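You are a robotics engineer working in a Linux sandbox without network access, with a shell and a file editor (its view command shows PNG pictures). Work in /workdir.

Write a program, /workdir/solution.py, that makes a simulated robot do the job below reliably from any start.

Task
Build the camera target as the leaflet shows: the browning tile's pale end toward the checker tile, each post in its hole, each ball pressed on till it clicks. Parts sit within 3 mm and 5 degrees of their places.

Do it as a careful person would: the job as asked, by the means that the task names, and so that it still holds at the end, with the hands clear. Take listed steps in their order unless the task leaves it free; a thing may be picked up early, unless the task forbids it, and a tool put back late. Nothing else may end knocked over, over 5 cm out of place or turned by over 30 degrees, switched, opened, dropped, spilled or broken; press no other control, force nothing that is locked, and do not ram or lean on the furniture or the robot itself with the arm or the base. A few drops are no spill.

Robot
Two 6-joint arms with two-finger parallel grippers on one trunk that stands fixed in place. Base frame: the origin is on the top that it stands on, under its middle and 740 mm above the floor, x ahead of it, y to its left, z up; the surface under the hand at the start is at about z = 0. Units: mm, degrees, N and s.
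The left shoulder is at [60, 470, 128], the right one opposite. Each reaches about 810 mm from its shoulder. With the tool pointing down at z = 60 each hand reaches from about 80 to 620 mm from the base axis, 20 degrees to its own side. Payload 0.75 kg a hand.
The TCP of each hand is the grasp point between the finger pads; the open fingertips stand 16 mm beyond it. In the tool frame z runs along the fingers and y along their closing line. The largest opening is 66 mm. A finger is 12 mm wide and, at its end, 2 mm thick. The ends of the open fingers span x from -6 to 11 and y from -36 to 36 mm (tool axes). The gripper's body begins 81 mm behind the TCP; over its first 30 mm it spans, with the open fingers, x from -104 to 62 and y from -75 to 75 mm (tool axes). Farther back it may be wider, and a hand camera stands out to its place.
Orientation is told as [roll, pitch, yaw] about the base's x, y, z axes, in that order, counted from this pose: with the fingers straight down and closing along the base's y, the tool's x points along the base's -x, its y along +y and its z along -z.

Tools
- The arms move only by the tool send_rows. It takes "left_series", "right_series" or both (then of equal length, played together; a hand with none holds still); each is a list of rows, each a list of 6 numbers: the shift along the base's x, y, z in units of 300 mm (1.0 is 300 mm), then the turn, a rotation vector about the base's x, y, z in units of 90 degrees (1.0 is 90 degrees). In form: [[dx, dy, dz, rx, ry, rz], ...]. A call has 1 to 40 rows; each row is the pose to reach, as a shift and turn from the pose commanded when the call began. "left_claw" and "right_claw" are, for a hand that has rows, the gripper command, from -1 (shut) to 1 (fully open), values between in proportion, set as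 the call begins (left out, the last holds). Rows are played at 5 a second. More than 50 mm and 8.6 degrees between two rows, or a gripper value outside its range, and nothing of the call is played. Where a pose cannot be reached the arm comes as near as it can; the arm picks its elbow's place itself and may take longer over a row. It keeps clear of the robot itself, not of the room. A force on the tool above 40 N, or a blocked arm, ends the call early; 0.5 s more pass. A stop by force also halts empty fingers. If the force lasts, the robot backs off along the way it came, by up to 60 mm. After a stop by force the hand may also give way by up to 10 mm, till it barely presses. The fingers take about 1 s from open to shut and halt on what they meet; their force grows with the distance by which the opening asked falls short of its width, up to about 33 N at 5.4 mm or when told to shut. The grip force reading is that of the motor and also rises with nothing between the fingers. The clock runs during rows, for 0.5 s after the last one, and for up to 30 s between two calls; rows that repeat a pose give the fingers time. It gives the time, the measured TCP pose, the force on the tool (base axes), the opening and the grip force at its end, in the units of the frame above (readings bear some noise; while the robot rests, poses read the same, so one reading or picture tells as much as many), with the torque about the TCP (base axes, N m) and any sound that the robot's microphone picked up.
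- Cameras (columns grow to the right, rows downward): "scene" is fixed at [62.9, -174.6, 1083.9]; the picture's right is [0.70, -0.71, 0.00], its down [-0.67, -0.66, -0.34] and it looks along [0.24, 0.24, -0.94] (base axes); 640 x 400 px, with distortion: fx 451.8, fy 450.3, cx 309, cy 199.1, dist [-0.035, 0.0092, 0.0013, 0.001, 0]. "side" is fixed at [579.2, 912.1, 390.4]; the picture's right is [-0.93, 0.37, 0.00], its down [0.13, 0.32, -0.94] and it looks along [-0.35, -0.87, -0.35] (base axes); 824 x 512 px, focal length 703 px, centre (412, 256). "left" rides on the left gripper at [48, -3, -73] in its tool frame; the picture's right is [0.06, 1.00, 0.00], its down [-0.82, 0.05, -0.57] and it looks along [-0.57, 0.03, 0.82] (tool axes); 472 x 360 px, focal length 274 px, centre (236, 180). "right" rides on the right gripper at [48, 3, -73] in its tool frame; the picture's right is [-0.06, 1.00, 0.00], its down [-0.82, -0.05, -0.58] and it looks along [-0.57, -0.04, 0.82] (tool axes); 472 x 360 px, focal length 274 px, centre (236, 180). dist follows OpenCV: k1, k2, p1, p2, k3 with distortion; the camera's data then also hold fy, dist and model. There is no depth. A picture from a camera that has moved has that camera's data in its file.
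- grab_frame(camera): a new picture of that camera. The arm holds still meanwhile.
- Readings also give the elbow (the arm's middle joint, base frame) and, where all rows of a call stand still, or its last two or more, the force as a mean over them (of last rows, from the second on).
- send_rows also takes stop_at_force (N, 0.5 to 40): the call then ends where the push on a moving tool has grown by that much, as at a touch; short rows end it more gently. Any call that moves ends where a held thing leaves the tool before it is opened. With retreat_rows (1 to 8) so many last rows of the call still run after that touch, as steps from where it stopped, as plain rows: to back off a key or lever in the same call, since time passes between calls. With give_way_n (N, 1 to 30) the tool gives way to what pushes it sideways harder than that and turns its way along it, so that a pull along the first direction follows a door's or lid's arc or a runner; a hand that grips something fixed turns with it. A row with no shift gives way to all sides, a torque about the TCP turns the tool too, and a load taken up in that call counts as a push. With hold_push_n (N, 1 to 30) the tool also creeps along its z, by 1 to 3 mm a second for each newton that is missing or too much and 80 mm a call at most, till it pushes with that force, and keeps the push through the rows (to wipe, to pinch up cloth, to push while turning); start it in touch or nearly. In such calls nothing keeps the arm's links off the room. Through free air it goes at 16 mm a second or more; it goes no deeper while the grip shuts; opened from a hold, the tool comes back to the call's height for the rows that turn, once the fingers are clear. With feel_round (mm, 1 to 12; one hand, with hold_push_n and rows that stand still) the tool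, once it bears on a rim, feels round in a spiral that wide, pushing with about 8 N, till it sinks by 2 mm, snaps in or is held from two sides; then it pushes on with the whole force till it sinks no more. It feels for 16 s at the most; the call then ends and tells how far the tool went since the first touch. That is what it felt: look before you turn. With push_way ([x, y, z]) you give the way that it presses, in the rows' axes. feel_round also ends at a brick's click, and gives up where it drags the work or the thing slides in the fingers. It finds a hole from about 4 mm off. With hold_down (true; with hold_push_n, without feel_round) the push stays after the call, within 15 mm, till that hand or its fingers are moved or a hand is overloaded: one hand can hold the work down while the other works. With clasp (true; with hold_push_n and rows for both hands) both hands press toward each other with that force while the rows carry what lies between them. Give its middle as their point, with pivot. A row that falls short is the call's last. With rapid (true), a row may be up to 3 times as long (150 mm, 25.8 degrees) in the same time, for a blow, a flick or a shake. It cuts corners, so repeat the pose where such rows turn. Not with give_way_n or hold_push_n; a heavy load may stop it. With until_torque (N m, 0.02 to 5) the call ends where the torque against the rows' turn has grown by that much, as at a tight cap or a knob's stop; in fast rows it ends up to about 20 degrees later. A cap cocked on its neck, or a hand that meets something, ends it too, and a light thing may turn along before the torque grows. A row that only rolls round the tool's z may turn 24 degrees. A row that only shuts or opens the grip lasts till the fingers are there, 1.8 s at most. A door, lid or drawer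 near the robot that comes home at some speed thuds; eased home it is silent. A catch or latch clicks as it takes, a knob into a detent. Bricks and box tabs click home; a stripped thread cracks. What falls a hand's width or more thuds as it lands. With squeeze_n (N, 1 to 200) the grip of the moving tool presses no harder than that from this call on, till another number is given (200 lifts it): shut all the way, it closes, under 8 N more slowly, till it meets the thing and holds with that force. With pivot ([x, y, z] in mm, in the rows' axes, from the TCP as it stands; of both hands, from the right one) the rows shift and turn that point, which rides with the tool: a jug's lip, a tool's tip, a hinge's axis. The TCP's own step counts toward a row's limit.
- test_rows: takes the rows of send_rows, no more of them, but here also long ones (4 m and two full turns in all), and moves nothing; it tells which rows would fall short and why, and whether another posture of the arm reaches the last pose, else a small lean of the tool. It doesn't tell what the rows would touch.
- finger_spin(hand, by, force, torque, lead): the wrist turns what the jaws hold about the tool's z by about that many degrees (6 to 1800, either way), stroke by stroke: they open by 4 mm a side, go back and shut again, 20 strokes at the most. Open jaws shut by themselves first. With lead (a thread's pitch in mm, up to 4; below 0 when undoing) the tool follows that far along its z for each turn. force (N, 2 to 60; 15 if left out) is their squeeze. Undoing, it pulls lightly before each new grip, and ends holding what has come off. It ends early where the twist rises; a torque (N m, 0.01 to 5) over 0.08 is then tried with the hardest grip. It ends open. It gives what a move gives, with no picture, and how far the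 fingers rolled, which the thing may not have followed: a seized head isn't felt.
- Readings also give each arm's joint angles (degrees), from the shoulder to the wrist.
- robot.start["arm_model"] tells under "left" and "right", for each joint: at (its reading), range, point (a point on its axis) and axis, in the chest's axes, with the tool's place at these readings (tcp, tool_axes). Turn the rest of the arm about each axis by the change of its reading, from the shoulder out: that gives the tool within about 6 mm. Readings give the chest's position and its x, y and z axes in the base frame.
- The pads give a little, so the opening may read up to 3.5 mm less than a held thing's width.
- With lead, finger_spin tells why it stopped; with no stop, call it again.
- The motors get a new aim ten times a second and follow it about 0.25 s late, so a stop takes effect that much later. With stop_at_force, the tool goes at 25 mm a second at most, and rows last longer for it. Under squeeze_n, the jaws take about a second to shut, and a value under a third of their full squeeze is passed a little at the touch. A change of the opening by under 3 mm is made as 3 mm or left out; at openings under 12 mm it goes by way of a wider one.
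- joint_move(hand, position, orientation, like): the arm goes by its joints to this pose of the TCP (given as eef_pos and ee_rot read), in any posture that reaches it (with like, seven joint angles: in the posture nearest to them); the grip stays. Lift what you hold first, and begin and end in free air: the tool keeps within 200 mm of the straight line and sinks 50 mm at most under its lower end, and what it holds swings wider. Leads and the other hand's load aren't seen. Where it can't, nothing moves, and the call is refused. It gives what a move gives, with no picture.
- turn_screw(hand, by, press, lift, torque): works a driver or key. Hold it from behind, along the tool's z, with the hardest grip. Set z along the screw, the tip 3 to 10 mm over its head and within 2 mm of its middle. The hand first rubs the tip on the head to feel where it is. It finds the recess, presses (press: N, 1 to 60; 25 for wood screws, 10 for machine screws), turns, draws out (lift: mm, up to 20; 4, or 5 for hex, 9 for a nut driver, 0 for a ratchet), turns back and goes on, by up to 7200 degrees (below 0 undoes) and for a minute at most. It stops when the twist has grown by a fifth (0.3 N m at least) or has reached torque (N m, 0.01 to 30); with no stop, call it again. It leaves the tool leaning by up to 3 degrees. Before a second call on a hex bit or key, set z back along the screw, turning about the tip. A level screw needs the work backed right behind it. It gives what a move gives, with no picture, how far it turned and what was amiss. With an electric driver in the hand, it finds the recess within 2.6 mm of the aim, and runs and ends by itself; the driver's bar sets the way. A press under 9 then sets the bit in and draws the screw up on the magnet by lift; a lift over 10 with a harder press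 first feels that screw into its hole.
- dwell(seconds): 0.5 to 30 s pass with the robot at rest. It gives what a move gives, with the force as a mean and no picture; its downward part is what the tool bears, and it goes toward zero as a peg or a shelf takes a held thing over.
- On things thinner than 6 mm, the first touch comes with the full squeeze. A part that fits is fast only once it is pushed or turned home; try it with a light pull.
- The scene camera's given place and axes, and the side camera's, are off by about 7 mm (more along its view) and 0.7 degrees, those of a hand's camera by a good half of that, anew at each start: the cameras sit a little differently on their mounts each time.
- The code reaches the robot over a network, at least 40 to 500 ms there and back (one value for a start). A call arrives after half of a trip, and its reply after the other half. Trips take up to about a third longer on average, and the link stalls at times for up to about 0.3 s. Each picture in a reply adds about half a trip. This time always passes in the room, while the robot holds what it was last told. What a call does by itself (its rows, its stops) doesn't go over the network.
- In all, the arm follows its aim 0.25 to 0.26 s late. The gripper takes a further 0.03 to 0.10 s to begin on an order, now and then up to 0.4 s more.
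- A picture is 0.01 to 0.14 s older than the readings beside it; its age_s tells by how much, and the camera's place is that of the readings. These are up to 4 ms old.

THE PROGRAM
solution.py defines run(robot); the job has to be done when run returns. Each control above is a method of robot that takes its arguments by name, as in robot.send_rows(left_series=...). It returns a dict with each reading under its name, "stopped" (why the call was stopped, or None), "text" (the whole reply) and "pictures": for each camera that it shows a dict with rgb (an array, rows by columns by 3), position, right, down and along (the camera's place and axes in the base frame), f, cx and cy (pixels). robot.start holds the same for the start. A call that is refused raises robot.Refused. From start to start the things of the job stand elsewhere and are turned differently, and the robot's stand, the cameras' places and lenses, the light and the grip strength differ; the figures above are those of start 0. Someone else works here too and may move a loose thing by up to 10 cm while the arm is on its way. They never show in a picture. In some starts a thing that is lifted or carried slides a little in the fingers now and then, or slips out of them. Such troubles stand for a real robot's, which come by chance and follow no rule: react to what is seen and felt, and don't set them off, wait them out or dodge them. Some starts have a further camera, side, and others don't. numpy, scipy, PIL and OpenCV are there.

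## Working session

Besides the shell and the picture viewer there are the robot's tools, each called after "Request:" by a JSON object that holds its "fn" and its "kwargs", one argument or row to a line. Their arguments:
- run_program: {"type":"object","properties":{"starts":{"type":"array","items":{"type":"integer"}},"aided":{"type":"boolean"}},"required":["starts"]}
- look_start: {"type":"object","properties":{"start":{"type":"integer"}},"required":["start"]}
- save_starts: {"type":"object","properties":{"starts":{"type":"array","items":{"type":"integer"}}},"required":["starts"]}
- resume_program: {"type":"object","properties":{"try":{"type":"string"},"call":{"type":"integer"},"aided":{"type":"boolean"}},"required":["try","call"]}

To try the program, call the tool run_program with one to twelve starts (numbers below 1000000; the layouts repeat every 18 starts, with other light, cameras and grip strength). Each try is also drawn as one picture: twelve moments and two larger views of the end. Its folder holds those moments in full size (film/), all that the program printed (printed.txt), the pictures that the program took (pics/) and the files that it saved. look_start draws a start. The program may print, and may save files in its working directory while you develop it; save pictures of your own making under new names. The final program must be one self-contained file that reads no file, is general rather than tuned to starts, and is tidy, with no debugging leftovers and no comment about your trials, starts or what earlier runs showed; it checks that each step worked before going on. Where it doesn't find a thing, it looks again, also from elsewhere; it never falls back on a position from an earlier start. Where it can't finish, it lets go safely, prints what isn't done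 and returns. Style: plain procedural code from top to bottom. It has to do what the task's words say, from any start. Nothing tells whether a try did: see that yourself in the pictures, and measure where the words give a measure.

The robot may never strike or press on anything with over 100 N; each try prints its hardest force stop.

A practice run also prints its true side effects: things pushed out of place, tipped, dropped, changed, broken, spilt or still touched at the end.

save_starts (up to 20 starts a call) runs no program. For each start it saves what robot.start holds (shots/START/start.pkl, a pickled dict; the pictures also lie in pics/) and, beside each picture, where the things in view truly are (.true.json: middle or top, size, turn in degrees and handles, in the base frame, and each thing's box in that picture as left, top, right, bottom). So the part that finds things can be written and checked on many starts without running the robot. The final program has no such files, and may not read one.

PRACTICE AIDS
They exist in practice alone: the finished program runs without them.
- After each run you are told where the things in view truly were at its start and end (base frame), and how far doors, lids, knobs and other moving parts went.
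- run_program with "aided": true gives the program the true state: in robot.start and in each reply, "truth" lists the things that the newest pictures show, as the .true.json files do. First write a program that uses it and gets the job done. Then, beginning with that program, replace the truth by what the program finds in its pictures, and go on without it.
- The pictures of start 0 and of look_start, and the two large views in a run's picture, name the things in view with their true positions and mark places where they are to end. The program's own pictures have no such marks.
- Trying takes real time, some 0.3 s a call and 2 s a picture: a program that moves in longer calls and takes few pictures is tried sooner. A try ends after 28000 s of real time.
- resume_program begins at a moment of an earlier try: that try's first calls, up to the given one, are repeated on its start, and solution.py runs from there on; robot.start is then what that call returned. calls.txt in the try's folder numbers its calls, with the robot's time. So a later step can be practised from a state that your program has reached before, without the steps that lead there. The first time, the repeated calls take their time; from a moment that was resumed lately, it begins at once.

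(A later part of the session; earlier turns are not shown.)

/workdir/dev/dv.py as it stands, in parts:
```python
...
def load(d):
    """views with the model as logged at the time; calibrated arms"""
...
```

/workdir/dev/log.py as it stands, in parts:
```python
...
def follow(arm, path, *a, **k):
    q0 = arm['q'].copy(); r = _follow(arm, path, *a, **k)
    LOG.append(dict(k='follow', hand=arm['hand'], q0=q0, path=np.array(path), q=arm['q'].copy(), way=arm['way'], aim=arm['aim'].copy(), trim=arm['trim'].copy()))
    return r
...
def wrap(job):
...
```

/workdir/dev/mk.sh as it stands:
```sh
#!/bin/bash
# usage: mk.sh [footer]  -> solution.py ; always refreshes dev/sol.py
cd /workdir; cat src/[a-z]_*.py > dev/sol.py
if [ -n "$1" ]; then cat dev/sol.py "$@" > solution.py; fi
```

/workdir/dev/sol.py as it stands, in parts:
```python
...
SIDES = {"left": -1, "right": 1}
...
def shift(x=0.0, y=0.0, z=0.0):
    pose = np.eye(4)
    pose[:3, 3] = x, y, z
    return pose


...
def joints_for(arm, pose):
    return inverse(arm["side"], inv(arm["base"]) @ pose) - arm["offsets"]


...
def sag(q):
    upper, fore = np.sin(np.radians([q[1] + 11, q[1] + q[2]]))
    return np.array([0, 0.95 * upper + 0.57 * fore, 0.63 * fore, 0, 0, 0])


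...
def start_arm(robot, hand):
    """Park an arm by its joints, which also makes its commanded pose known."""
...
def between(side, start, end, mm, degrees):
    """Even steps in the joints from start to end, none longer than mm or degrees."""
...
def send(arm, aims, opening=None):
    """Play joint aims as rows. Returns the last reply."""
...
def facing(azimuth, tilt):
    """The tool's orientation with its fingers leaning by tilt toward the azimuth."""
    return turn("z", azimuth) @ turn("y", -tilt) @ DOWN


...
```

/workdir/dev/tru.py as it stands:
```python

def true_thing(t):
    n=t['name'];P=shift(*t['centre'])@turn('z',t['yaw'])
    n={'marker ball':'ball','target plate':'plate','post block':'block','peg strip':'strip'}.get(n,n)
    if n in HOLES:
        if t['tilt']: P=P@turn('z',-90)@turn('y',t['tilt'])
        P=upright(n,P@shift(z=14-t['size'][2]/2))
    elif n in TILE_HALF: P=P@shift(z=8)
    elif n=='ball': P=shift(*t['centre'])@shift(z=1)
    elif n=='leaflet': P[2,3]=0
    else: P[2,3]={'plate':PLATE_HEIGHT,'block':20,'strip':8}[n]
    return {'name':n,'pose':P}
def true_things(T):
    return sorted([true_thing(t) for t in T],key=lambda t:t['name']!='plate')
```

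Request:
{"fn": "run_program", "kwargs": {
  "starts": [8,2],
  "aided": true
}}

```text
start 8: the program ran to its end; ended at 762 s after 530 calls; force stops 0; side effects: none; picture: runs/012_start8/film.png
truly, at the start (base frame, mm): target plate middle [333.0, -7.0, 13.0], turned 5.0 degrees; checker tile middle [411.0, -182.0, 8.0], turned 12.0 degrees; browning tile middle [445.0, -407.0, 8.0], turned -74.0 degrees; red post middle [495.0, 296.0, 13.0], turned -16.0 degrees; blue post middle [338.0, 178.0, 51.0], turned 18.0 degrees; green post middle [248.0, 287.0, 44.0], turned 178.0 degrees; yellow post middle [277.0, 129.0, 36.0], turned 22.0 degrees; purple post middle [373.0, 526.0, 29.0], turned -86.0 degrees; marker ball middle [379.0, -290.0, 14.0], turned 120.0 degrees; marker ball middle [292.0, -261.0, 22.0], turned 6.0 degrees; marker ball middle [220.0, -310.0, 14.0], turned 156.0 degrees; marker ball middle [377.0, -362.0, 14.0], turned 114.0 degrees; marker ball middle [188.0, -397.0, 14.0], turned -24.0 degrees; peg strip middle [300.0, -250.0, 7.0], turned -90.0 degrees; post block middle [350.0, 330.0, 10.0], turned -90.0 degrees; leaflet middle [627.0, -173.0, 133.0], turned -90.0 degrees
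truly, at the end (base frame, mm): target plate middle [333.0, -7.0, 13.0], turned 5.0 degrees; checker tile middle [279.0, -60.0, 32.0], turned 5.0 degrees; browning tile middle [385.0, -53.0, 30.0], turned 5.0 degrees; red post middle [238.0, 47.0, 67.0], turned 134.0 degrees; blue post middle [358.0, 57.0, 59.0], turned 9.0 degrees; green post middle [388.0, 108.0, 24.0], turned -124.0 degrees; yellow post middle [300.0, 20.0, 34.0], turned 12.0 degrees; purple post middle [422.0, 13.0, 37.0], turned -139.0 degrees; marker ball middle [422.0, 13.0, 73.0], turned -30.0 degrees; marker ball middle [259.0, 66.0, 33.0], turned -68.0 degrees; marker ball middle [496.0, 69.0, 11.0], turned -50.0 degrees; marker ball middle [358.0, 57.0, 117.0], turned 1.0 degrees; marker ball middle [238.0, 47.0, 132.0], turned -127.0 degrees; post block middle [350.0, 330.0, 10.0], turned -90.0 degrees; peg strip middle [300.0, -250.0, 7.0], turned -90.0 degrees
]
  h 8 [ 0.8 -0.4  7.9 -0.1  0.2 -0.2] [9.6, 16.8, 2.3] 21.8 []
  h 6 [ 0.7 -0.3  6.5 -0.1  0.2 -0.2] [11.7, 17.7, 2.0] 21.8 []
  h 4 [ 0.6 -0.1  4.6 -0.1  0.2 -0.2] [10.6, 16.4, 2.2] 21.8 []
  h 2 [ 0.3 -0.1  3.2 -0.1  0.2 -0.2] [10.7, 16.7, 2.1] 21.8 []
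  h 0 [ 0.2 -0.2  1.5  0.   0.1 -0.3] [11.5, 17.2, 3.1] 21.8 []
  h -2 [ 0.2  0.   1.5  0.1  0.1 -0.3] [10.3, 16.6, 2.7] 21.8 []
  h -4 [ 0.8  0.7  1.5  0.5 -0.2 -0.3] [2.9, 4.4, 4.7] 21.8 []
  h -6 [ 0.4  0.6  1.3  0.6 -0.2 -0.2] [-0.9, -1.0, 7.3] 21.8 []
  h -8 [ 0.8  1.9  1.5  1.  -0.3 -0.3] [3.9, 6.7, 11.0] 21.8 []
  h -10 [ 0.8  2.2  1.6  1.1 -0.3  0. ] [-0.3, 0.5, 9.9] 21.8 []
   refit plate m0.90 s0.22 [-0.1  0.2  0.2 -0.  -0.1 -0. ]
   refit ball m1.00 s1.00 [ 0.7  0.5  1.4 -0.  -0.   0. ]
 truth [([358.0, 57.0, 59.0], 0), ([358.0, 57.0, 117.0], 0)]
ball right 165.0 489 703.0
   refit ball m0.85 s1.00 [ 2.5 -1.4 -0.7 -0.  -0.  -0. ]
   refit ball m0.85 s1.00 [-0.1  0.5  2.4  0.  -0.   0. ]
   gap 22.1
   held ball m1.00 s0.62 [0.3 0.1 0.3 0.  0.  0. ]
   held ball m0.97 s0.62 [-0.1 -0.  -0.2 -0.   0.  -0. ]
   refit plate m0.89 s0.15 [-0.2  0.1 -0.   0.1  0.1 -0. ]
   refit red p m0.87 s0.62 [ 0.3  0.7 -0.  -0.   0.   0. ]
  at [ 1.2 -1.2 40.8]
   held ball m0.90 s0.62 [-0.   0.   0.1  0.   0.   0. ]
   refit plate m0.89 s0.13 [-0.1  0.1  0.   0.  -0.  -0. ]
   refit red p m0.78 s0.53 [ 0.3  0.7 -0.  -0.   0.   0. ]
  at [-0.9 -0.7 20. ]
   held ball m0.90 s0.62 [ 0. -0. -0. -0. -0. -0.]
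   refit plate m0.88 s0.12 [-0.1  0.  -0.2  0.   0.  -0. ]
   refit red p m0.80 s0.51 [ 0.3  0.6 -0.  -0.   0.   0. ]
  at [-1.6  0.8 11.7]
  h 10 [-0.8 -0.6  8.1 -0.1  0.1  0.4] [6.1, 13.2, 1.5] 22.1 []
  h 8 [-0.1  1.3  8.6  0.5 -0.1  0.1] [-0.4, -1.6, -1.0] 22.1 []
  h 6 [-1.  -1.8  3.3 -0.6  0.3 -0. ] [0.8, 1.1, 3.3] 22.1 []
  h 4 [-0.7  0.2  1.8  0.1  0.2  0.2] [4.9, 13.4, 1.1] 22.1 []
  h 2 [-0.4  0.7  1.9  0.2  0.1  0. ] [4.1, 7.9, 1.4] 22.1 []
  h 0 [ 0.1  0.2  0.8  0.4 -0.2 -0.1] [1.8, 2.0, 4.7] 22.1 []
  h -2 [-0.2 -0.1  0.9  0.2 -0.1  0. ] [-4.3, -10.9, -0.3] 22.1 []
  h -4 [-0.1  1.7  0.9  1.1 -0.3  0.1] [3.5, 6.6, 11.5] 22.1 []
  h -6 [-0.2  1.2  1.   0.7 -0.2  0.2] [-1.1, -3.3, 5.7] 22.1 []
  h -8 [ 0.2  2.7  0.9  1.4 -0.3 -0.2] [2.2, 4.0, 13.1] 22.1 []
  h -10 [-0.3  0.8  0.7  1.1 -0.  -0.1] [1.1, 1.3, 13.5] 22.1 []
   refit plate m0.89 s0.23 [ 0.   0.  -0.1  0.1  0.1 -0. ]
   refit ball m1.00 s1.00 [ 0.3  0.3  0.8  0.  -0.   0. ]
 truth [([238.0, 47.0, 67.0], 0), ([238.0, 47.0, 132.0], 0)]
cpu 59

start 2: the program ran to its end; ended at 584 s after 438 calls; force stops 0; side effects: ct ball1 is still touched; ct ball1 does not stay where it was left; picture: runs/012_start2/film.png
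truly, at the start (base frame, mm): target plate middle [355.0, -49.0, 13.0], turned -93.0 degrees; checker tile middle [272.0, -534.0, 8.0], turned 104.0 degrees; browning tile middle [359.0, -435.0, 8.0], turned -73.0 degrees; red post middle [187.0, 348.0, 13.0], turned -1.0 degrees; blue post middle [372.0, 175.0, 51.0], turned 144.0 degrees; green post middle [168.0, 92.0, 44.0], turned 38.0 degrees; yellow post middle [398.0, 336.0, 36.0], turned -3.0 degrees; purple post middle [468.0, 216.0, 29.0], turned -126.0 degrees; marker ball middle [323.0, -333.0, 14.0], turned -45.0 degrees; marker ball middle [399.0, -327.0, 14.0], turned -117.0 degrees; marker ball middle [163.0, -8.0, 14.0], turned 151.0 degrees; marker ball middle [374.0, -241.0, 14.0], turned 140.0 degrees; marker ball middle [142.0, -246.0, 14.0], turned 83.0 degrees; post block middle [300.0, 230.0, 10.0], turned -90.0 degrees; peg strip middle [250.0, -350.0, 7.0], turned -90.0 degrees; leaflet middle [563.0, -332.0, 133.0], turned -91.0 degrees
truly, at the end (base frame, mm): target plate middle [355.0, -49.0, 13.0], turned -93.0 degrees; checker tile middle [309.0, 12.0, 30.0], turned -93.0 degrees; browning tile middle [305.0, -92.0, 34.0], turned -93.0 degrees; red post middle [436.0, 106.0, 24.0], turned -65.0 degrees; blue post middle [416.0, -82.0, 59.0], turned 34.0 degrees; green post middle [413.0, -142.0, 52.0], turned -47.0 degrees; yellow post middle [375.0, -27.0, 58.0], turned -34.0 degrees; purple post middle [363.0, -139.0, 37.0], turned -81.0 degrees; marker ball middle [363.0, -139.0, 73.0], turned -33.0 degrees; marker ball middle [373.0, -22.0, 105.0], turned -89.0 degrees; marker ball middle [163.0, -8.0, 14.0], turned 151.0 degrees; marker ball middle [374.0, -241.0,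 14.0], turned 140.0 degrees; marker ball middle [142.0, -246.0, 14.0], turned 83.0 degrees; post block middle [300.0, 230.0, 10.0], turned -90.0 degrees; leaflet middle [563.0, -332.0, 133.0], turned -91.0 degrees; peg strip middle [250.0, -350.0, 7.0], turned -90.0 degrees
7  2.  38.5]
   held ball m0.96 s0.58 [-0.1 -0.   0.2 -0.  -0.  -0. ]
   refit plate m0.98 s0.10 [ 0.5  0.3 -0.5  0.1  0.1  0.1]
   refit purpl m0.89 s0.75 [ 1.1  0.5 -0.  -0.2  0.2  0. ]
  at [ 0.5 -0.3 19.1]
   held ball m0.79 s0.58 [ 0.  0. -0. -0.  0. -0.]
   refit plate m0.98 s0.09 [ 0.8  0.2 -0.4  0.1  0.1  0. ]
   refit purpl m0.96 s0.69 [ 1.4  0.4  0.  -0.1  0.3  0. ]
  at [-0.6  0.4 12.3]
  h 10 [ 0.3  0.6 10.5  0.1 -0.  -0. ] [0.9, 1.2, 3.5] 21.4 []
  h 8 [ 0.6 -0.2  9.1 -0.  -0.   0. ] [0.8, 0.2, 3.4] 21.4 []
  h 6 [ 0.9  0.7  6.8  0.1 -0.   0. ] [1.7, 1.7, 4.0] 21.4 []
  h 4 [ 0.8  0.8  5.8  0.2 -0.1  0. ] [3.5, 3.3, 3.2] 21.4 []
  h 2 [ 0.9  0.2  2.9  0.  -0.1 -0.3] [1.1, 0.2, 4.6] 21.4 []
  h 0 [-0.1  0.6  0.3  0.   0.  -0. ] [2.1, 2.1, 5.4] 21.4 []
  h -2 [-0.2  0.5  0.1  0.   0.  -0. ] [1.5, 1.8, 7.6] 21.4 []
  h -4 [ 0.1  0.9 -0.2  0.2 -0.1 -0. ] [2.1, 2.7, 12.5] 21.4 []
  h -6 [ 0.7  1.5  0.   0.4 -0.2 -0. ] [0.3, 2.0, 14.8] 21.4 []
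  h -8 [ 1.3  2.1  0.2  0.6 -0.4 -0. ] [0.0, 1.8, 15.9] 21.4 []
  h -10 [ 1.8  2.5  0.1  0.8 -0.6  0.1] [-2.2, -3.1, 14.8] 21.4 []
   refit plate m0.98 s0.17 [ 0.6  0.  -0.5  0.  -0.1  0. ]
   refit ball m1.00 s0.75 [-1.1 -0.4  0.2 -0.  -0.  -0. ]
 truth [([363.0, -139.0, 37.0], 0), ([363.0, -139.0, 73.0], 0)]
ball right 180.0 413 552.4
   refit ball m0.81 s1.00 [ 1.5  0.3 -1.6 -0.  -0.  -0. ]
   refit ball m0.90 s1.00 [-0.3 -0.3  1.5 -0.  -0.  -0. ]
   gap 21.4
   held ball m0.93 s0.58 [-1.4  0.2 -1.5 -0.   0.  -0. ]
   held ball m0.75 s0.58 [ 0.1  0.  -0.2 -0.  -0.  -0. ]
   refit plate m1.00 s0.16 [-0.4  0.3 -0.1 -0.  -0.2 -0. ]
   refit yello m0.10 s0.95 [ 0.2 -0.9 -0.   0.9  0.3  0. ]
  at [-0.5  0.8 47.8]
   held ball m0.89 s0.58 [-0.2  0.1  0.2  0.  -0.   0. ]
   refit plate m0.98 s0.16 [ 0.2  0.  -0.  -0.   0.  -0. ]
   refit yello m0.08 s0.81 [-0.1 -0.5 -0.  -0.   0.   0. ]
  at [ 2.4  1.7 22.1]
   held ball m0.18 s0.58 [ 0.7 -0.   0.  -0.   0.   0. ]
Traceback (most recent call last):
  File "solution.py", line 990, in run
    try: job(spy)
         ~~~^^^^^
  File "solution.py", line 1069, in job
    pick(p,things);place(p,things,post)
                   ~~~~~^^^^^^^^^^^^^^^
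  File "solution.py", line 1036, in place
    v=look(arm);refit_held(v,[1,.5,1,1,3,1])
                ~~~~~~~~~~^^^^^^^^^^^^^^^^^^
  File "solution.py", line 925, in refit_held
    raise Setback(f"the {thing['name']} isn't in the fingers as it should be")
<run_path>.Setback: the ball isn't in the fingers as it should be
cpu 56
```

```bash
cd /workdir && cut -c1-130 runs/012_start8/printed.txt | head -190
```

```text
checker tile right 180.0 66 137.9
   refit check m1.00 s1.00 [ 1.6  0.8  0.9  0.  -0.1  0.2]
   refit check m0.99 s1.00 [ 0.1 -0.1 -0.2 -0.  -0.2 -0.1]
   gap 49.0
   held check m0.95 s0.96 [-0.1 -0.1 -0.3  0.1 -0.3 -0.1]
   held check m0.91 s0.96 [ 0.1  0.  -0.3 -0.1  0.7 -0. ]
   refit plate m0.99 s0.39 [-0.2  0.   0.   0.1  0.   0. ]
  at [-1.8  2.1 34.7]
   held check m0.94 s0.96 [ 0.1 -0.  -0.3  0.2  0.4  0. ]
   refit plate m0.98 s0.36 [ 0.3 -0.  -0.1  0.   0.   0. ]
  at [-0.5  0.6 16.6]
   held check m0.94 s0.96 [-0.1  0.   0.2 -0.1 -0.5 -0. ]
   refit plate m0.97 s0.38 [ 0.   0.2  0.4  0.1  0.  -0. ]
  at [-0.1 -0.2  7.3]
  h 6 [ 0.1 -0.6  6.   0.1 -0.1  0.1] [0.8, 1.6, 2.3] 49.0 []
  h 4 [-0.2 -0.5  4.3 -0.1  0.1  0. ] [-2.1, -3.8, 0.4] 49.0 []
  h 2 [-0.   0.6  3.8  0.3 -0.   0. ] [0.0, 2.7, 4.5] 49.0 []
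  h 0 [-0.   0.7  3.7  0.3 -0.   0. ] [0.0, 0.0, 6.2] 49.0 []
  h -1 [0.1 0.9 3.7 0.4 0.  0. ] [1.8, 3.8, 8.7] 49.0 []
  h -2 [ 0.3  1.1  3.6  0.5 -0.1  0. ] [0.9, 2.0, 10.3] 49.0 []
   refit plate m1.00 s0.54 [-0.  -0.2 -0.2 -0.1 -0.   0. ]
   refit check m0.94 s1.00 [-0.1  0.8  1.4  4.1 -0.4 -0.1]
 truth [([279.0, -60.0, 32.0], 5)]
browning tile right 180.0 99 180.4
   refit brown m1.00 s0.90 [ 2.2  0.4  1.5 -0.2 -0.1 -0.2]
   refit brown m1.00 s0.93 [-0.2  0.1  0.1  0.1  0.1 -0. ]
   gap 34.9
   held brown m1.00 s0.86 [-0.7  0.   0.2  0.1  0.   0.2]
   held brown m1.00 s0.87 [ 0.1  0.  -0.   0.   0.   0. ]
   refit plate m1.00 s0.11 [-0.  -0.  -0.2 -0.1 -0.   0. ]
  at [-3.5  3.2 32.7]
   held brown m1.00 s0.87 [-0.   0.   0.   0.1  0.   0. ]
   refit plate m1.00 s0.08 [-0.1  0.1 -0.1  0.1  0.1 -0. ]
  at [-0.2 -0.3 16.5]
   held brown m1.00 s0.87 [ 0. -0. -0. -0. -0.  0.]
   refit plate m1.00 s0.08 [-0.1  0.  -0.1  0.1  0.   0. ]
  at [ 0.  -0.2  8.1]
  h 6 [ 0.4  0.3  6.2  0.1 -0.1 -0. ] [1.8, 1.7, 2.0] 34.9 []
  h 4 [ 0.4  0.4  4.7  0.2 -0.1 -0. ] [0.8, 1.1, 3.1] 34.9 []
  h 2 [ 0.6 -0.6  2.  -0.1 -0.1  0.1] [-1.2, -1.1, 1.2] 34.9 []
  h 0 [ 0.5 -0.5  1.  -0.1 -0.1  0.1] [-0.3, 0.4, 2.0] 34.9 []
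  h -1 [ 0.5 -0.5  0.7 -0.1 -0.1  0.1] [0.4, 1.2, 2.3] 34.9 []
  h -2 [ 0.6 -0.5  0.2 -0.1 -0.1  0.1] [1.4, 0.9, 4.9] 34.9 []
   refit plate m0.99 s0.23 [-0.  -0.2 -0.2 -0.   0.1  0. ]
   refit brown m1.00 s0.91 [ 0.  -0.6 -0.2 -0.1 -0.3 -0.1]
 truth [([385.0, -53.0, 30.0], 0)]
purple post left 165.0 133 228.5
   refit purpl m1.00 s1.00 [-1.2 -0.3 -0.5  0.  -0.1 -0. ]
   refit purpl m1.00 s1.00 [-0.1  0.2  0.1 -0.   0.1 -0. ]
   gap 14.4
   held purpl m1.00 s0.58 [-0.2 -0.  -0.3  0.1 -1.1 -0. ]
   held purpl m0.96 s0.58 [ 0.1 -0.  -0.   0.2 -0.1 -0. ]
   refit plate m1.00 s0.07 [ 0.3 -0.2  0.8 -0.1 -0.   0.1]
  at [ 0.3 -4.1 50.5]
   held purpl m0.90 s0.58 [-0.   0.  -0.1 -0.1 -0.3  0. ]
   refit plate m1.00 s0.05 [ 0.  -0.   0.5 -0.  -0.   0.1]
  at [ 0.8 -0.2 26.1]
   held purpl m0.90 s0.58 [ 0.   0.  -0.1 -0.1 -0.1  0. ]
   refit plate m1.00 s0.05 [ 0.1 -0.   0.5 -0.  -0.1  0. ]
  at [ 1.8 -1.1 20.6]
  h 16 [-0.1  0.3 16.5  0.  -0.1 -0. ] [1.2, -1.7, 3.6] 14.4 []
  h 14 [ 0.2  0.2 14.9 -0.1 -0.1  0. ] [1.1, -1.1, 2.8] 14.4 []
  h 12 [ 0.4  0.1 12.7 -0.  -0.2 -0.1] [0.9, -1.1, 3.4] 14.4 []
  h 10 [ 0.9  0.4 10.2 -0.  -0.3 -0. ] [2.6, -2.1, 3.8] 14.4 []
  h 8 [ 0.7  0.5  8.2  0.  -0.2  0.1] [-5.3, 7.8, 0.7] 14.4 []
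  h 6 [ 0.9  0.1  6.5  0.  -0.1  0. ] [0.3, -1.5, 1.7] 14.4 []
  h 4 [ 0.9  0.3  5.2  0.  -0.1  0.1] [6.9, -5.6, 1.3] 14.4 []
  h 2 [ 1.   0.1  2.7  0.  -0.1  0.1] [-2.6, 3.7, 2.1] 14.4 []
  h 0 [ 1.   0.3  1.  -0.1 -0.1 -0. ] [3.5, -5.3, 1.4] 14.4 []
  h -1 [ 1.   0.4  0.5 -0.1 -0.1 -0. ] [-2.5, 4.2, 3.2] 14.4 []
  h -2 [ 1.   0.3  0.5 -0.1 -0.1 -0. ] [-1.6, 3.8, 5.5] 14.4 []
   refit plate m1.00 s0.09 [ 0.  -0.2  0.5 -0.  -0.   0. ]
   refit purpl m0.99 s1.00 [ 1.  -1.6 -1.4 -0.5 -0.4  0. ]
 truth [([422.0, 12.0, 37.0], 0)]
yellow post left 165.0 179 286.4
   refit yello m0.98 s1.00 [-0.7 -0.6  0.4  0.2  0.1 -0. ]
   refit yello m0.96 s1.00 [-0.2  0.2  0.5  0.1  0.   0. ]
   gap 14.4
   held yello m0.96 s0.55 [ 0.2  0.2  0.1 -0.4 -0.1  0.1]
   held yello m1.00 s0.55 [ 0.  -0.  -0.   0.  -0.1 -0. ]
   refit plate m1.00 s0.21 [ 0.   0.3  0.4 -0.  -0.3  0. ]
  at [-3.8  2.4 40.4]
   held yello m1.00 s0.55 [ 0.  0.  0.  0. -0. -0.]
   refit plate m0.97 s0.18 [ 0.2 -0.1  0.  -0.   0.   0. ]
  at [-0.6 -0.9 26.9]
   held yello m1.00 s0.55 [ 0.  -0.   0.   0.   0.1 -0. ]
   refit plate m0.98 s0.17 [-0.1 -0.2  0.1  0.  -0.   0. ]
  at [-0.6 -0.6 18.7]
  h 16 [ 0.6 -0.3 15.7  0.1 -0.1 -0.3] [-1.5, 2.7, 1.3] 14.4 []
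  h 14 [ 0.5 -1.  15.5 -0.1 -0.2 -0.1] [5.5, -9.9, -1.0] 14.4 []
  h 12 [ 0.4 -2.2 13.2 -0.4 -0.1  0. ] [-0.2, -1.3, 4.9] 14.4 []
  h 10 [ 0.5 -2.3 13.2 -0.5 -0.  -0. ] [-0.4, 0.8, 5.6] 14.4 []
  h 8 [ 0.7 -2.8 13.4 -0.5 -0.3 -0. ] [-2.3, 2.5, 6.6] 14.4 []
  h 6 [ 1.1 -3.2 13.4 -0.7 -0.4 -0.1] [0.1, -1.1, 9.6] 14.4 []
  h 4 [ 1.4 -3.4 13.4 -0.8 -0.4 -0.1] [-1.4, 1.9, 10.1] 14.4 []
  h 2 [ 2.3 -4.9 13.3 -1.1 -0.7 -0.1] [1.2, -0.9, 11.7] 14.4 []
  h 0 [ 2.6 -5.6 13.1 -1.3 -0.7 -0.1] [0.4, -2.6, 13.7] 14.4 []
  h -1 [ 2.9 -6.1 13.  -1.5 -0.9 -0. ] [1.6, -2.4, 13.6] 14.4 []
  h -2 [ 3.1 -6.7 12.7 -1.8 -1.   0. ] [1.3, -4.4, 14.4] 14.4 []
   refit plate m0.91 s0.18 [ 0.1 -0.  -0.3  0.1  0.1 -0. ]
   refit yello m0.13 s0.88 [-1.3 -2.3  1.1 -1.   2.1 -0. ]
 truth [([300.0, 19.0, 34.0], 100)]
green post left 165.0 216 332.8
   refit green m0.98 s1.00 [-0.5 -0.5 -0.6  0.4  0.4 -0. ]
   refit green m0.98 s1.00 [-0.1  0.1  0.3 -0.1 -0.1  0. ]
   gap 14.4
   held green m0.99 s0.59 [-0.  -0.1 -0.2  0.2 -0.2 -0. ]
   held green m0.93 s0.58 [ 0.1 -0.  -0.  -0.  -0.1  0. ]
   refit plate m1.00 s0.12 [-0.3  0.1  0.2 -0.4 -0.1 -0.1]
  at [ 1.2  0.7 48.6]
   held green m0.90 s0.58 [ 0.   0.1  0.  -0.1 -0.   0. ]
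   refit plate m1.00 s0.10 [-0.2  0.1  0.3 -0.2  0.  -0. ]
  at [-0.   0.1 27.5]
   held green m0.94 s0.59 [ 0.   0.   0.  -0.   0.2  0. ]
   refit plate m1.00 s0.10 [-0.1 -0.   0.2 -0.1  0.  -0. ]
  at [-1.   0.4 18.1]
  h 16 [ 0.5 -0.6 16.9 -0.1 -0.1 -0.1] [-2.2, 2.0, 1.5] 14.4 []
  h 14 [ 0.8 -0.6 15.1 -0.1 -0.1 -0. ] [0.1, -0.4, 2.5] 14.4 []
  h 12 [ 1.2 -1.1 13.7 -0.2 -0.2 -0. ] [0.4, -1.5, 3.0] 14.4 []
  h 10 [ 1.6 -1.5 13.5 -0.3 -0.3 -0. ] [1.8, -2.7, 5.2] 14.4 []
  h 8 [ 2.1 -2.  13.5 -0.4 -0.4  0. ] [0.1, 0.2, 5.6] 14.4 []
  h 6 [ 2.5 -2.5 13.4 -0.5 -0.5  0. ] [1.5, -2.0, 9.7] 14.4 []
  h 4 [ 2.8 -3.  13.4 -0.7 -0.7 -0.1] [1.7, -1.0, 10.6] 14.4 []
  h 2 [ 3.5 -3.9 13.3 -1.  -1.  -0. ] [3.2, -4.4, 12.7] 14.4 []
  h 0 [ 3.9 -4.9 13.3 -1.2 -1.1 -0. ] [2.2, -4.3, 13.5] 14.4 []
  h -1 [ 4.2 -5.1 13.3 -1.3 -1.2 -0. ] [1.3, -2.4, 12.8] 14.4 []
  h -2 [ 4.5 -5.4 13.3 -1.4 -1.2 -0. ] [1.8, -3.6, 13.9] 14.4 []
   refit plate m0.93 s0.11 [-0.3 -0.2 -0.1 -0.   0.  -0. ]
   refit green m0.04 s1.00 [ 0.  0.  0. -0.  0.  0.]
 truth []
blue post left 165.0 256 385.4
   refit blue  m0.90 s1.00 [-0.6 -0.3 -0.3  0.4  0.4 -0. ]
   refit blue  m0.93 s1.00 [0.  0.  0.2 0.1 0.1 0. ]
   gap 14.7
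   held blue  m0.97 s0.67 [ 0.2  0.1 -0.2 -0.3  0.2  0.1]
   held blue  m0.86 s0.67 [ 0.1  0.  -0.1 -0.   0.3  0. ]
   refit plate m0.93 s0.13 [-0.1  0.2  0.2 -0.3  0.1 -0.1]
  at [ 0.5 -0.6 47.8]
   held blue  m0.88 s0.67 [ 0.  -0.  -0.2  0.   0.  -0. ]
   refit plate m0.88 s0.09 [-0.1  0.1 -0.1 -0.2 -0.  -0.1]
  at [-0.3 -0.1 27.7]
   held blue  m0.89 s0.67 [-0.1  0.   0.4  0.  -0.2  0. ]
   refit plate m0.80 s0.07 [ 0.1 -0.1 -0.2 -0.2 -0.  -0.1]
  at [-0.1 -1.3 18.3]
  h 16 [ 0.9 -0.3 17.6 -0.2 -0.4 -0.1] [1.4, -1.5, 3.7] 14.7 []
  h 14 [ 0.5  0.2 14.8  0.  -0.3 -0.1] [-0.2, -0.9, 3.0] 14.7 []
  h 12 [ 0.1  1.  11.4  0.1 -0.2 -0.1] [1.5, -2.8, 3.0] 14.7 []
  h 10 [ 0.5  0.6 10.   0.  -0.1 -0. ] [-7.5, 10.7, 0.5] 14.7 []
  h 8 [ 0.6  0.5  8.3  0.2 -0.  -0. ] [0.1, -0.6, 2.5] 14.7 []
  h 6 [ 0.3  0.8  7.   0.1 -0.1 -0. ] [0.7, -1.3, 3.8] 14.7 []
  h 4 [ 0.5  0.4  4.6  0.2  0.  -0. ] [0.7, -0.4, 3.0] 14.7 []
  h 2 [ 0.4  0.8  2.8  0.1 -0.1  0. ] [2.5, -1.0, 2.8] 14.7 []
  h 0 [ 0.3  0.7  0.2  0.1 -0.1 -0.1] [1.4, -0.9, 2.0] 14.7 []
  h -1 [ 0.3  0.8 -0.6  0.2 -0.  -0.1] [-0.8, 1.2, 3.9] 14.7 []
  h -2 [ 0.5  0.6 -0.7  0.1 -0.1 -0.1] [2.2, -1.9, 5.4] 14.7 []
   refit plate m0.87 s0.12 [-0.2  0.4 -0.2 -0.1  0.1 -0.1]
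   refit blue  m0.78 s1.00 [ 0.2 -0.3  0.3 -1.2 -0.7 -0. ]
 truth [([357.0, 57.0, 59.0], 0)]
red post left 120.0 295 433.1
   refit red p m0.93 s1.00 [-2.   0.6 -0.5  0.4 -0.1  0.6]
   refit red p m0.93 s1.00 [-0.   0.5 -0.   0.1 -0.  -0. ]
   gap 14.4
   held red p m1.00 s0.74 [ 0.9  0.  -0.4  0.1  0.3 -0.2]
   held red p m0.96 s0.73 [ 0.2  0.  -0.5 -0.   0.   0.1]
   refit plate m0.81 s0.10 [ 0.8  0.6 -0.4 -0.2  0.  -0.2]
  at [-2.5  2.2 45. ]
   held red p m0.94 s0.73 [-0.1  0.   0.2 -0.  -0.2  0. ]
   refit plate m0.80 s0.09 [ 0.6  0.1 -0.2 -0.2  0.1 -0.1]
  at [ 0.2  1.1 26.4]
   held red p m0.96 s0.73 [ 0. -0. -0.  0.  0. -0.]
   refit plate m0.82 s0.12 [ 0.3  0.2 -0.1 -0.3  0.  -0.1]
  at [-0.8  0.2 18.9]
  h 16 [ 0.1 -0.3 17.  -0.2  0.1 -0.1] [-0.7, 7.3, 2.9] 14.4 []
  h 14 [-0.4 -0.9 13.4 -0.3  0.3 -0.1] [1.4, -3.0, 1.9] 14.4 []
  h 12 [ 0.5  1.  11.6  0.  -0.1 -0.2] [0.2, -0.8, 2.5] 14.4 []
  h 10 [ 0.6  0.   9.6  0.2 -0.1  0.2] [-0.7, 14.4, 0.7] 14.4 []
  h 8 [ 0.6  0.8  6.3  0.1 -0.  -0.1] [1.3, -15.0, -4.1] 14.4 []
  h 6 [ 0.5  0.6  6.2 -0.3 -0.2  0. ] [1.4, 5.8, 1.6] 14.4 []
  h 4 [ 0.7  0.3  3.5 -0.  -0.2  0.1] [-0.3, 13.5, 0.7] 14.4 []
  h 2 [ 0.5 -0.2  2.4 -0.1  0.   0.1] [-0.6, 8.4, 2.2] 14.4 []
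  h 0 [ 0.4  0.5 -0.8 -0.  -0.3 -0.3] [0.4, 0.5, 4.7] 14.4 []
  h -1 [ 0.5  0.5 -1.  -0.1  0.2 -0.1] [-0.2, 13.2, 2.0] 14.4 []
  h -2 [ 0.6  0.4 -0.9  0.   0.1  0.1] [0.1, 11.6, 2.6] 14.4 []
   refit plate m0.89 s0.17 [ 0.7  0.3 -0.1 -0.2  0.1 -0.1]
   refit red p m0.98 s1.00 [ 0.2  0.8 -0.1 -0.1  0.   0.8]
 truth [([238.0, 47.0, 67.0], 0)]
ball right 165.0 331 491.8
   refit ball m0.96 s1.00 [ 1.8  0.  -1.8 -0.  -0.  -0. ]
   refit ball m0.92 s1.00 [-0.4  0.3  2.2  0.   0.   0. ]
   gap 22.1
```

View /workdir/runs/012_start8/film.png

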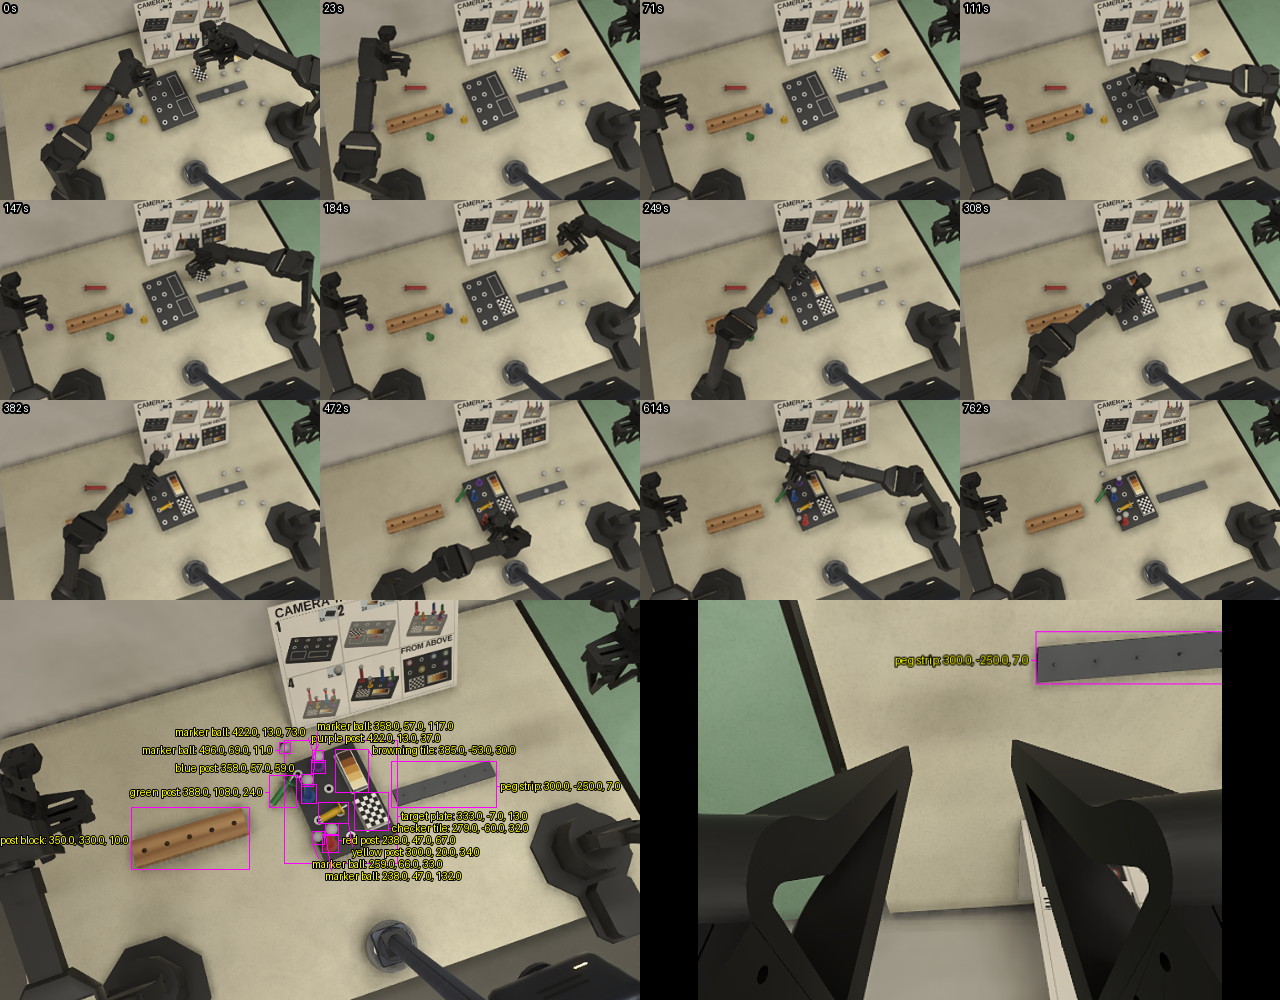

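```bash
cd /workdir && python3 - <<'E'
import sys;sys.path.insert(0,'dev')
from dv import *
import collections
for s in (8,2):
    L=pickle.load(open(f'runs/012_start{s}/log.pkl','rb'))
    c=collections.Counter(k for e in L if e['k']=='send_rows' for k in e['r'] if not k.startswith(('left_','right_')))
    print(c)
# joint behaviour in small steps
L=pickle.load(open(f'runs/012_start8/log.pkl','rb'))
F=[e for e in L if e['k']=='follow']
for i,e in enumerate(F):
    if 150<=i<178: print(i,len(e['path']),'want',e['path'][-1]-e['q0'],'miss',e['path'][-1]-e['q'],'lead',(e['aim']-e['q']+sag(e['q'])))
E
```

```text
Counter({'stopped': 401, 'text': 401, 'clock': 401, 'chest position': 401, 'chest axes': 401, 'truth': 401, 'pictures': 401, "right joints allow a turn about the tool's z of": 227, "left joints allow a turn about the tool's z of": 174})
Counter({'stopped': 335, 'text': 335, 'clock': 335, 'chest position': 335, 'chest axes': 335, 'truth': 335, 'pictures': 335, "right joints allow a turn about the tool's z of": 170, "left joints allow a turn about the tool's z of": 165, 'heard': 1})
150 1 want [ 0.01 -0.07 -0.37 -0.29  0.47  0.  ] miss [ 0.   -0.03 -0.1   0.03  0.2  -0.08] lead [ 0.   -0.79 -0.46 -0.11 -0.13 -0.08]
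151 1 want [ 0.   -0.03 -0.1   0.03  0.2  -0.08] miss [-0.01 -0.   -0.07  0.02  0.24 -0.09] lead [-0.01 -0.   -0.53  0.02  0.11  0.05]
152 1 want [-0.01 -0.   -0.07  0.02  0.24 -0.09] miss [-0.01 -0.02 -0.01  0.01  0.19 -0.08] lead [-0.01 -0.02 -0.54  0.01  0.29 -0.04]
153 1 want [-0.01 -0.02 -0.01  0.01  0.19 -0.08] miss [-0.01  0.01 -0.06  0.1  -0.38 -0.1 ] lead [-0.01  0.01 -0.06  0.1  -0.08 -0.13]
154 1 want [-0.08 -0.12  0.29  0.13 -0.61 -0.13] miss [-0.01  0.    0.13  0.16 -0.07 -0.01] lead [-0.09 -0.79  0.31  0.03 -0.12 -0.14]
155 1 want [-0.01  0.    0.13  0.16 -0.07 -0.01] miss [-0.01 -0.05 -0.04  0.16  0.15 -0.02] lead [-0.01 -0.05  0.27  0.19  0.03 -0.02]
156 1 want [-0.01 -0.05 -0.04  0.16  0.15 -0.02] miss [ 0.01  0.04  0.06 -0.25  0.1  -0.07] lead [ 0.01 -0.75 -0.48 -0.07  0.02 -0.07]
157 1 want [ 0.01  0.04  0.06 -0.25  0.1  -0.07] miss [ 0.03  0.05 -0.3  -0.05  0.4   0.32] lead [ 0.03  0.05 -0.04 -0.16  0.42  0.17]
158 1 want [ 0.03  0.05 -0.3  -0.05  0.4   0.32] miss [ 0.03  0.07 -0.19  0.13 -0.31  0.35] lead [ 0.03  0.67 -0.67 -0.03  0.11  0.28]
159 1 want [ 0.03  0.19 -0.    0.13 -0.62  0.34] miss [-0.01  0.01  0.15  0.03 -0.01  0.04] lead [-0.01  0.67  0.15 -0.04  0.02  0.32]
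160 1 want [-0.01  0.13  0.33  0.03 -0.32  0.03] miss [ 0.01 -0.01  0.21  0.03 -0.06  0.05] lead [ 0.01  0.66  0.18  0.03 -0.03  0.05]
161 1 want [ 0.01  0.12  0.39  0.04 -0.37  0.04] miss [ 0.01 -0.03  0.36  0.02 -0.08  0.04] lead [ 0.01  0.63  0.33  0.02 -0.05  0.32]
162 1 want [ 0.01  0.09  0.54  0.03 -0.39  0.03] miss [ 0.03  0.12  0.43 -0.   -0.1   0.05] lead [ 0.03  0.78  0.39 -0.   -0.07  0.05]
163 1 want [ 0.03  0.25  0.6   0.   -0.41  0.05] miss [-0.01  0.19  0.68  0.12 -0.32 -0.06] lead [-0.01  0.86  0.65  0.12 -0.29  0.22]
164 1 want [-0.01  0.32  0.86  0.12 -0.62 -0.07] miss [-0.01  0.32  0.8   0.09 -0.37 -0.07] lead [-0.01  0.99  0.77  0.03 -0.34  0.11]
165 1 want [-0.01  0.46  0.97  0.1  -0.67 -0.07] miss [ 0.    0.49  0.87  0.03 -0.41  0.06] lead [ 0.    1.15  0.84 -0.04 -0.38  0.23]
166 1 want [ 0.    0.63  1.04  0.04 -0.71  0.05] miss [-0.03  0.68  0.86  0.12 -0.18 -0.05] lead [-0.03  1.35  0.83  0.12 -0.15  0.23]
167 1 want [-0.03  0.82  1.02  0.12 -0.49 -0.06] miss [-0.05  0.84  0.93  0.08 -0.12 -0.07] lead [-0.05  1.5   0.91  0.02 -0.09  0.1 ]
168 1 want [-0.05  0.91  1.02  0.09 -0.27 -0.08] miss [-0.04  0.91  0.99  0.07 -0.14 -0.07] lead [-0.14  1.57  0.96  0.   -0.12  0.11]
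169 1 want [-0.04  0.98  1.07  0.07 -0.3  -0.07] miss [-0.03  0.96  1.09  0.05 -0.19 -0.06] lead [-0.13  1.62  1.06 -0.02 -0.16  0.12]
170 1 want [0. 0. 0. 0. 0. 0.] miss [ 0.03 -0.06  0.05  0.14 -0.01 -0.04] lead [ 0.03 -0.06  0.05  0.14 -0.01 -0.04]
171 5 want [-0.09 -5.45 -0.36 -0.04  5.82  0.02] miss [-0.05  0.01 -0.01 -0.01  0.2   0.04] lead [-0.15 -0.74 -0.67 -0.01  0.32  0.04]
172 6 want [ -1.72 -24.51  36.7   -1.72 -10.25   8.36] miss [ 0.03 -0.29  0.24 -0.13  0.07  0.44] lead [-0.06  0.38  0.21 -0.16  0.1   0.72]
173 5 want [-0.04  3.37  0.7  -0.18 -3.41  0.43] miss [ 0.04 -0.12  0.21  0.14 -0.32 -0.11] lead [ 0.04  0.55  0.18  0.1  -0.29  0.17]
174 5 want [-0.08  3.41  0.75  0.05 -4.15 -0.12] miss [ 0.06 -0.15  0.38  0.24 -0.17  0.01] lead [-0.04  0.41  0.56  0.17 -0.46  0.18]
175 1 want [ 0.06 -0.15  0.38  0.24 -0.17  0.01] miss [-0.06  0.18 -0.07  0.2   0.25 -0.18] lead [ 0.2  -0.57  0.49  0.37 -0.21 -0.18]
176 1 want [-0.06  0.18 -0.07  0.2   0.25 -0.18] miss [-0.06  0.19 -0.09 -0.18  0.25 -0.1 ] lead [-0.09  0.59 -0.75  0.19  0.36  0.09]
177 1 want [-0.06  0.19 -0.09 -0.18  0.25 -0.1 ] miss [-0.03  0.12 -0.03 -0.19  0.17 -0.06] lead [-0.13  0.71 -0.78 -0.08  0.53  0.03]
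```

```bash
cd /workdir && python3 - <<'E'
import sys;sys.path.insert(0,'dev')
from dv import *
L=pickle.load(open(f'runs/012_start2/log.pkl','rb'))
print([(e['n'],e['r']['heard']) for e in L if e['k']=='send_rows' and 'heard' in e['r']])
L=pickle.load(open(f'runs/012_start8/log.pkl','rb'))
D=[];i=0
for a,e in zip(L,L[1:]):
    if e['k']=='follow':
        h=e['hand'];r=a['r'];j=np.array(r[h+'_joint angles'])[[0,1,3,4,5,6]]
        D.append(e['q']-j)
        if 150<=i<163: print(i,j,e['q']-j,'aim',e['aim']-j,r[h+'_eef_pos'],r[h+'_ee_rot'])
        i+=1
print(np.std(D,0),np.mean(D,0))
p=[e for e in L if e['k']=='grab_frame'][40]['r']['pictures']
print({k:v for k,v in list(p.values())[0].items() if k!='rgb'})
E
```

```text
[(368, 'thud')]
150 [49.8 31.3 76.1 -1.3 57.1 -6.8] [-0.04  0.    0.08  0.02 -0.05  0.12] aim [-0.04 -1.98 -0.98 -0.09 -0.18  0.05] [415.7, 55.5, 70.8] [3.1, -15.2, -57.4]
151 [49.8 31.3 76.1 -1.2 57.1 -6.8] [-0.03 -0.03  0.06 -0.07 -0.09  0.13] aim [-0.04 -1.22 -1.08 -0.06  0.02  0.18] [415.8, 55.2, 71.3] [3.1, -15.3, -57.4]
152 [49.8 31.3 76.  -1.2 57.1 -6.8] [-0.03 -0.02  0.09 -0.07 -0.04  0.13] aim [-0.04 -1.22 -1.05 -0.06  0.26  0.09] [415.9, 55.1, 71.5] [3.1, -15.3, -57.4]
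153 [49.8 31.3 76.  -1.3 57.8 -6.8] [-0.03 -0.04  0.15 -0.05 -0.17  0.14] aim [-0.04 -1.22 -0.52  0.04 -0.25  0.01] [414.7, 56.9, 70.9] [3.1, -14.7, -57.4]
154 [49.8 31.2 76.1 -1.3 57.1 -6.8] [-0.06 -0.1   0.16 -0.03 -0.14  0.05] aim [-0.15 -2.07 -0.13 -0.01 -0.26 -0.09] [416.0, 55.6, 72.3] [3.2, -15.4, -57.5]
155 [49.7 31.1 76.5 -1.3 56.7 -6.8] [ 0.05  0.06 -0.07 -0.04  0.04  0.06] aim [ 0.04 -1.17 -0.4   0.15  0.06  0.04] [415.9, 55.7, 71.0] [3.2, -15.4, -57.5]
156 [49.7 31.1 76.3 -0.9 56.8 -6.8] [ 0.03 -0.03  0.03 -0.02 -0.02  0.11] aim [ 0.04 -1.96 -1.05 -0.09  0.    0.04] [415.4, 54.7, 72.4] [2.8, -15.6, -57.2]
157 [49.7 31.1 76.6 -1.2 56.6 -7.1] [ 0.01 -0.04  0.09  0.07 -0.12  0.02] aim [ 0.04 -1.17 -0.55 -0.09  0.3   0.2 ] [415.5, 55.8, 70.6] [3.1, -15.5, -57.7]
158 [49.7 31.1 76.5 -1.3 57.2 -7.1] [ 0.01 -0.06  0.08 -0.   -0.01 -0.01] aim [ 0.04 -0.57 -1.19 -0.04  0.1   0.27] [414.7, 57.5, 70.8] [3.2, -14.9, -57.8]
159 [49.7 31.2 76.5 -1.2 56.6 -6.8] [ 0.05  0.03 -0.07 -0.01 -0.02 -0.01] aim [ 0.04 -0.48 -0.52 -0.04  0.    0.31] [415.9, 55.1, 70.5] [3.1, -15.5, -57.5]
160 [49.7 31.4 76.5 -1.2 56.4 -6.8] [ 0.03 -0.03  0.05 -0.   -0.08 -0.02] aim [ 0.04 -0.56 -0.37  0.03 -0.11  0.03] [416.1, 55.1, 68.7] [3.1, -15.5, -57.5]
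161 [49.7 31.5 76.6 -1.2 56.1 -6.8] [ 0.02  0.02 -0.02  0.01 -0.06 -0.02] aim [ 0.04 -0.53 -0.29  0.03 -0.12  0.3 ] [416.5, 54.6, 67.3] [3.1, -15.6, -57.5]
162 [49.7 31.5 76.6 -1.2 55.9 -6.8] [ 0.01 -0.    0.1   0.04 -0.16 -0.04] aim [ 0.04 -0.4  -0.11  0.04 -0.23  0.01] [416.8, 54.3, 67.1] [3.1, -15.8, -57.5]
[0.04 0.05 0.08 0.05 0.08 0.06] [ 0.   -0.01  0.01 -0.02 -0.02  0.05]
{'position': array([ 432.9, -361.3,  120.3]), 'right': array([0.97, 0.25, 0.02]), 'down': array([ 0.18, -0.78,  0.59]), 'along': array([ 0.16, -0.57, -0.8 ]), 'f': 273.8, 'cx': 236.0, 'cy': 180.0, 'age_s': 0.035}
```

```bash
cd /workdir && cat > dev/x4.py <<'E'
def job(robot):
    arms = {h: start_arm(robot, h) for h in SIDES}; arm = arms['left']; out = []
    q0=joints_for(arm,shift(380,130,190)@facing(-40,10))
    follow(arm,between(-1,arm['q'],q0,44,7));a0=q0-sag(q0)
    def go(tag,aims):
        r=send(arm,aims);out.append((tag,aims[-1]-a0,np.array(r['left_joint angles'])[[0,1,3,4,5,6]]-q0,arm['q']-q0,r['left_force'],r['left_ft_torque']))
    ramp=np.r_[np.arange(0,1.5,.1),np.arange(1.5,-1.5,-.1),np.arange(-1.5,.01,.1)]
    for js in ((0,2,5),(1,3),(4,)):
        for x in ramp:
            a=a0.copy();a[list(js)]+=x;go(('ramp',js),[a,a])
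    for step in (.1,.2,.4,.8):
        for n in (3,5,8,12):
            for s in (1,-1):
                b=arm['aim'].copy();go(('run',step,n,s),[b+s*step*k*np.array([1,1,-1,1,-1,1]) for k in list(range(1,n+1))+[n]])
    rng=np.random.default_rng(0)
    for k in range(10):
        c=a0+rng.uniform(-1,1,6);amp=np.array([.6,1.1,1.1,.6,.6,.6])
        go(('dither',),[c+amp*f*(-1)**i for i,f in enumerate(np.linspace(1,0,8)) for _ in range(2)])
    pickle.dump(out,open('out.pkl','wb'))
run = wrap(job)
E
dev/mk.sh dev/log.py dev/x4.py
```

```text
(no output)
```

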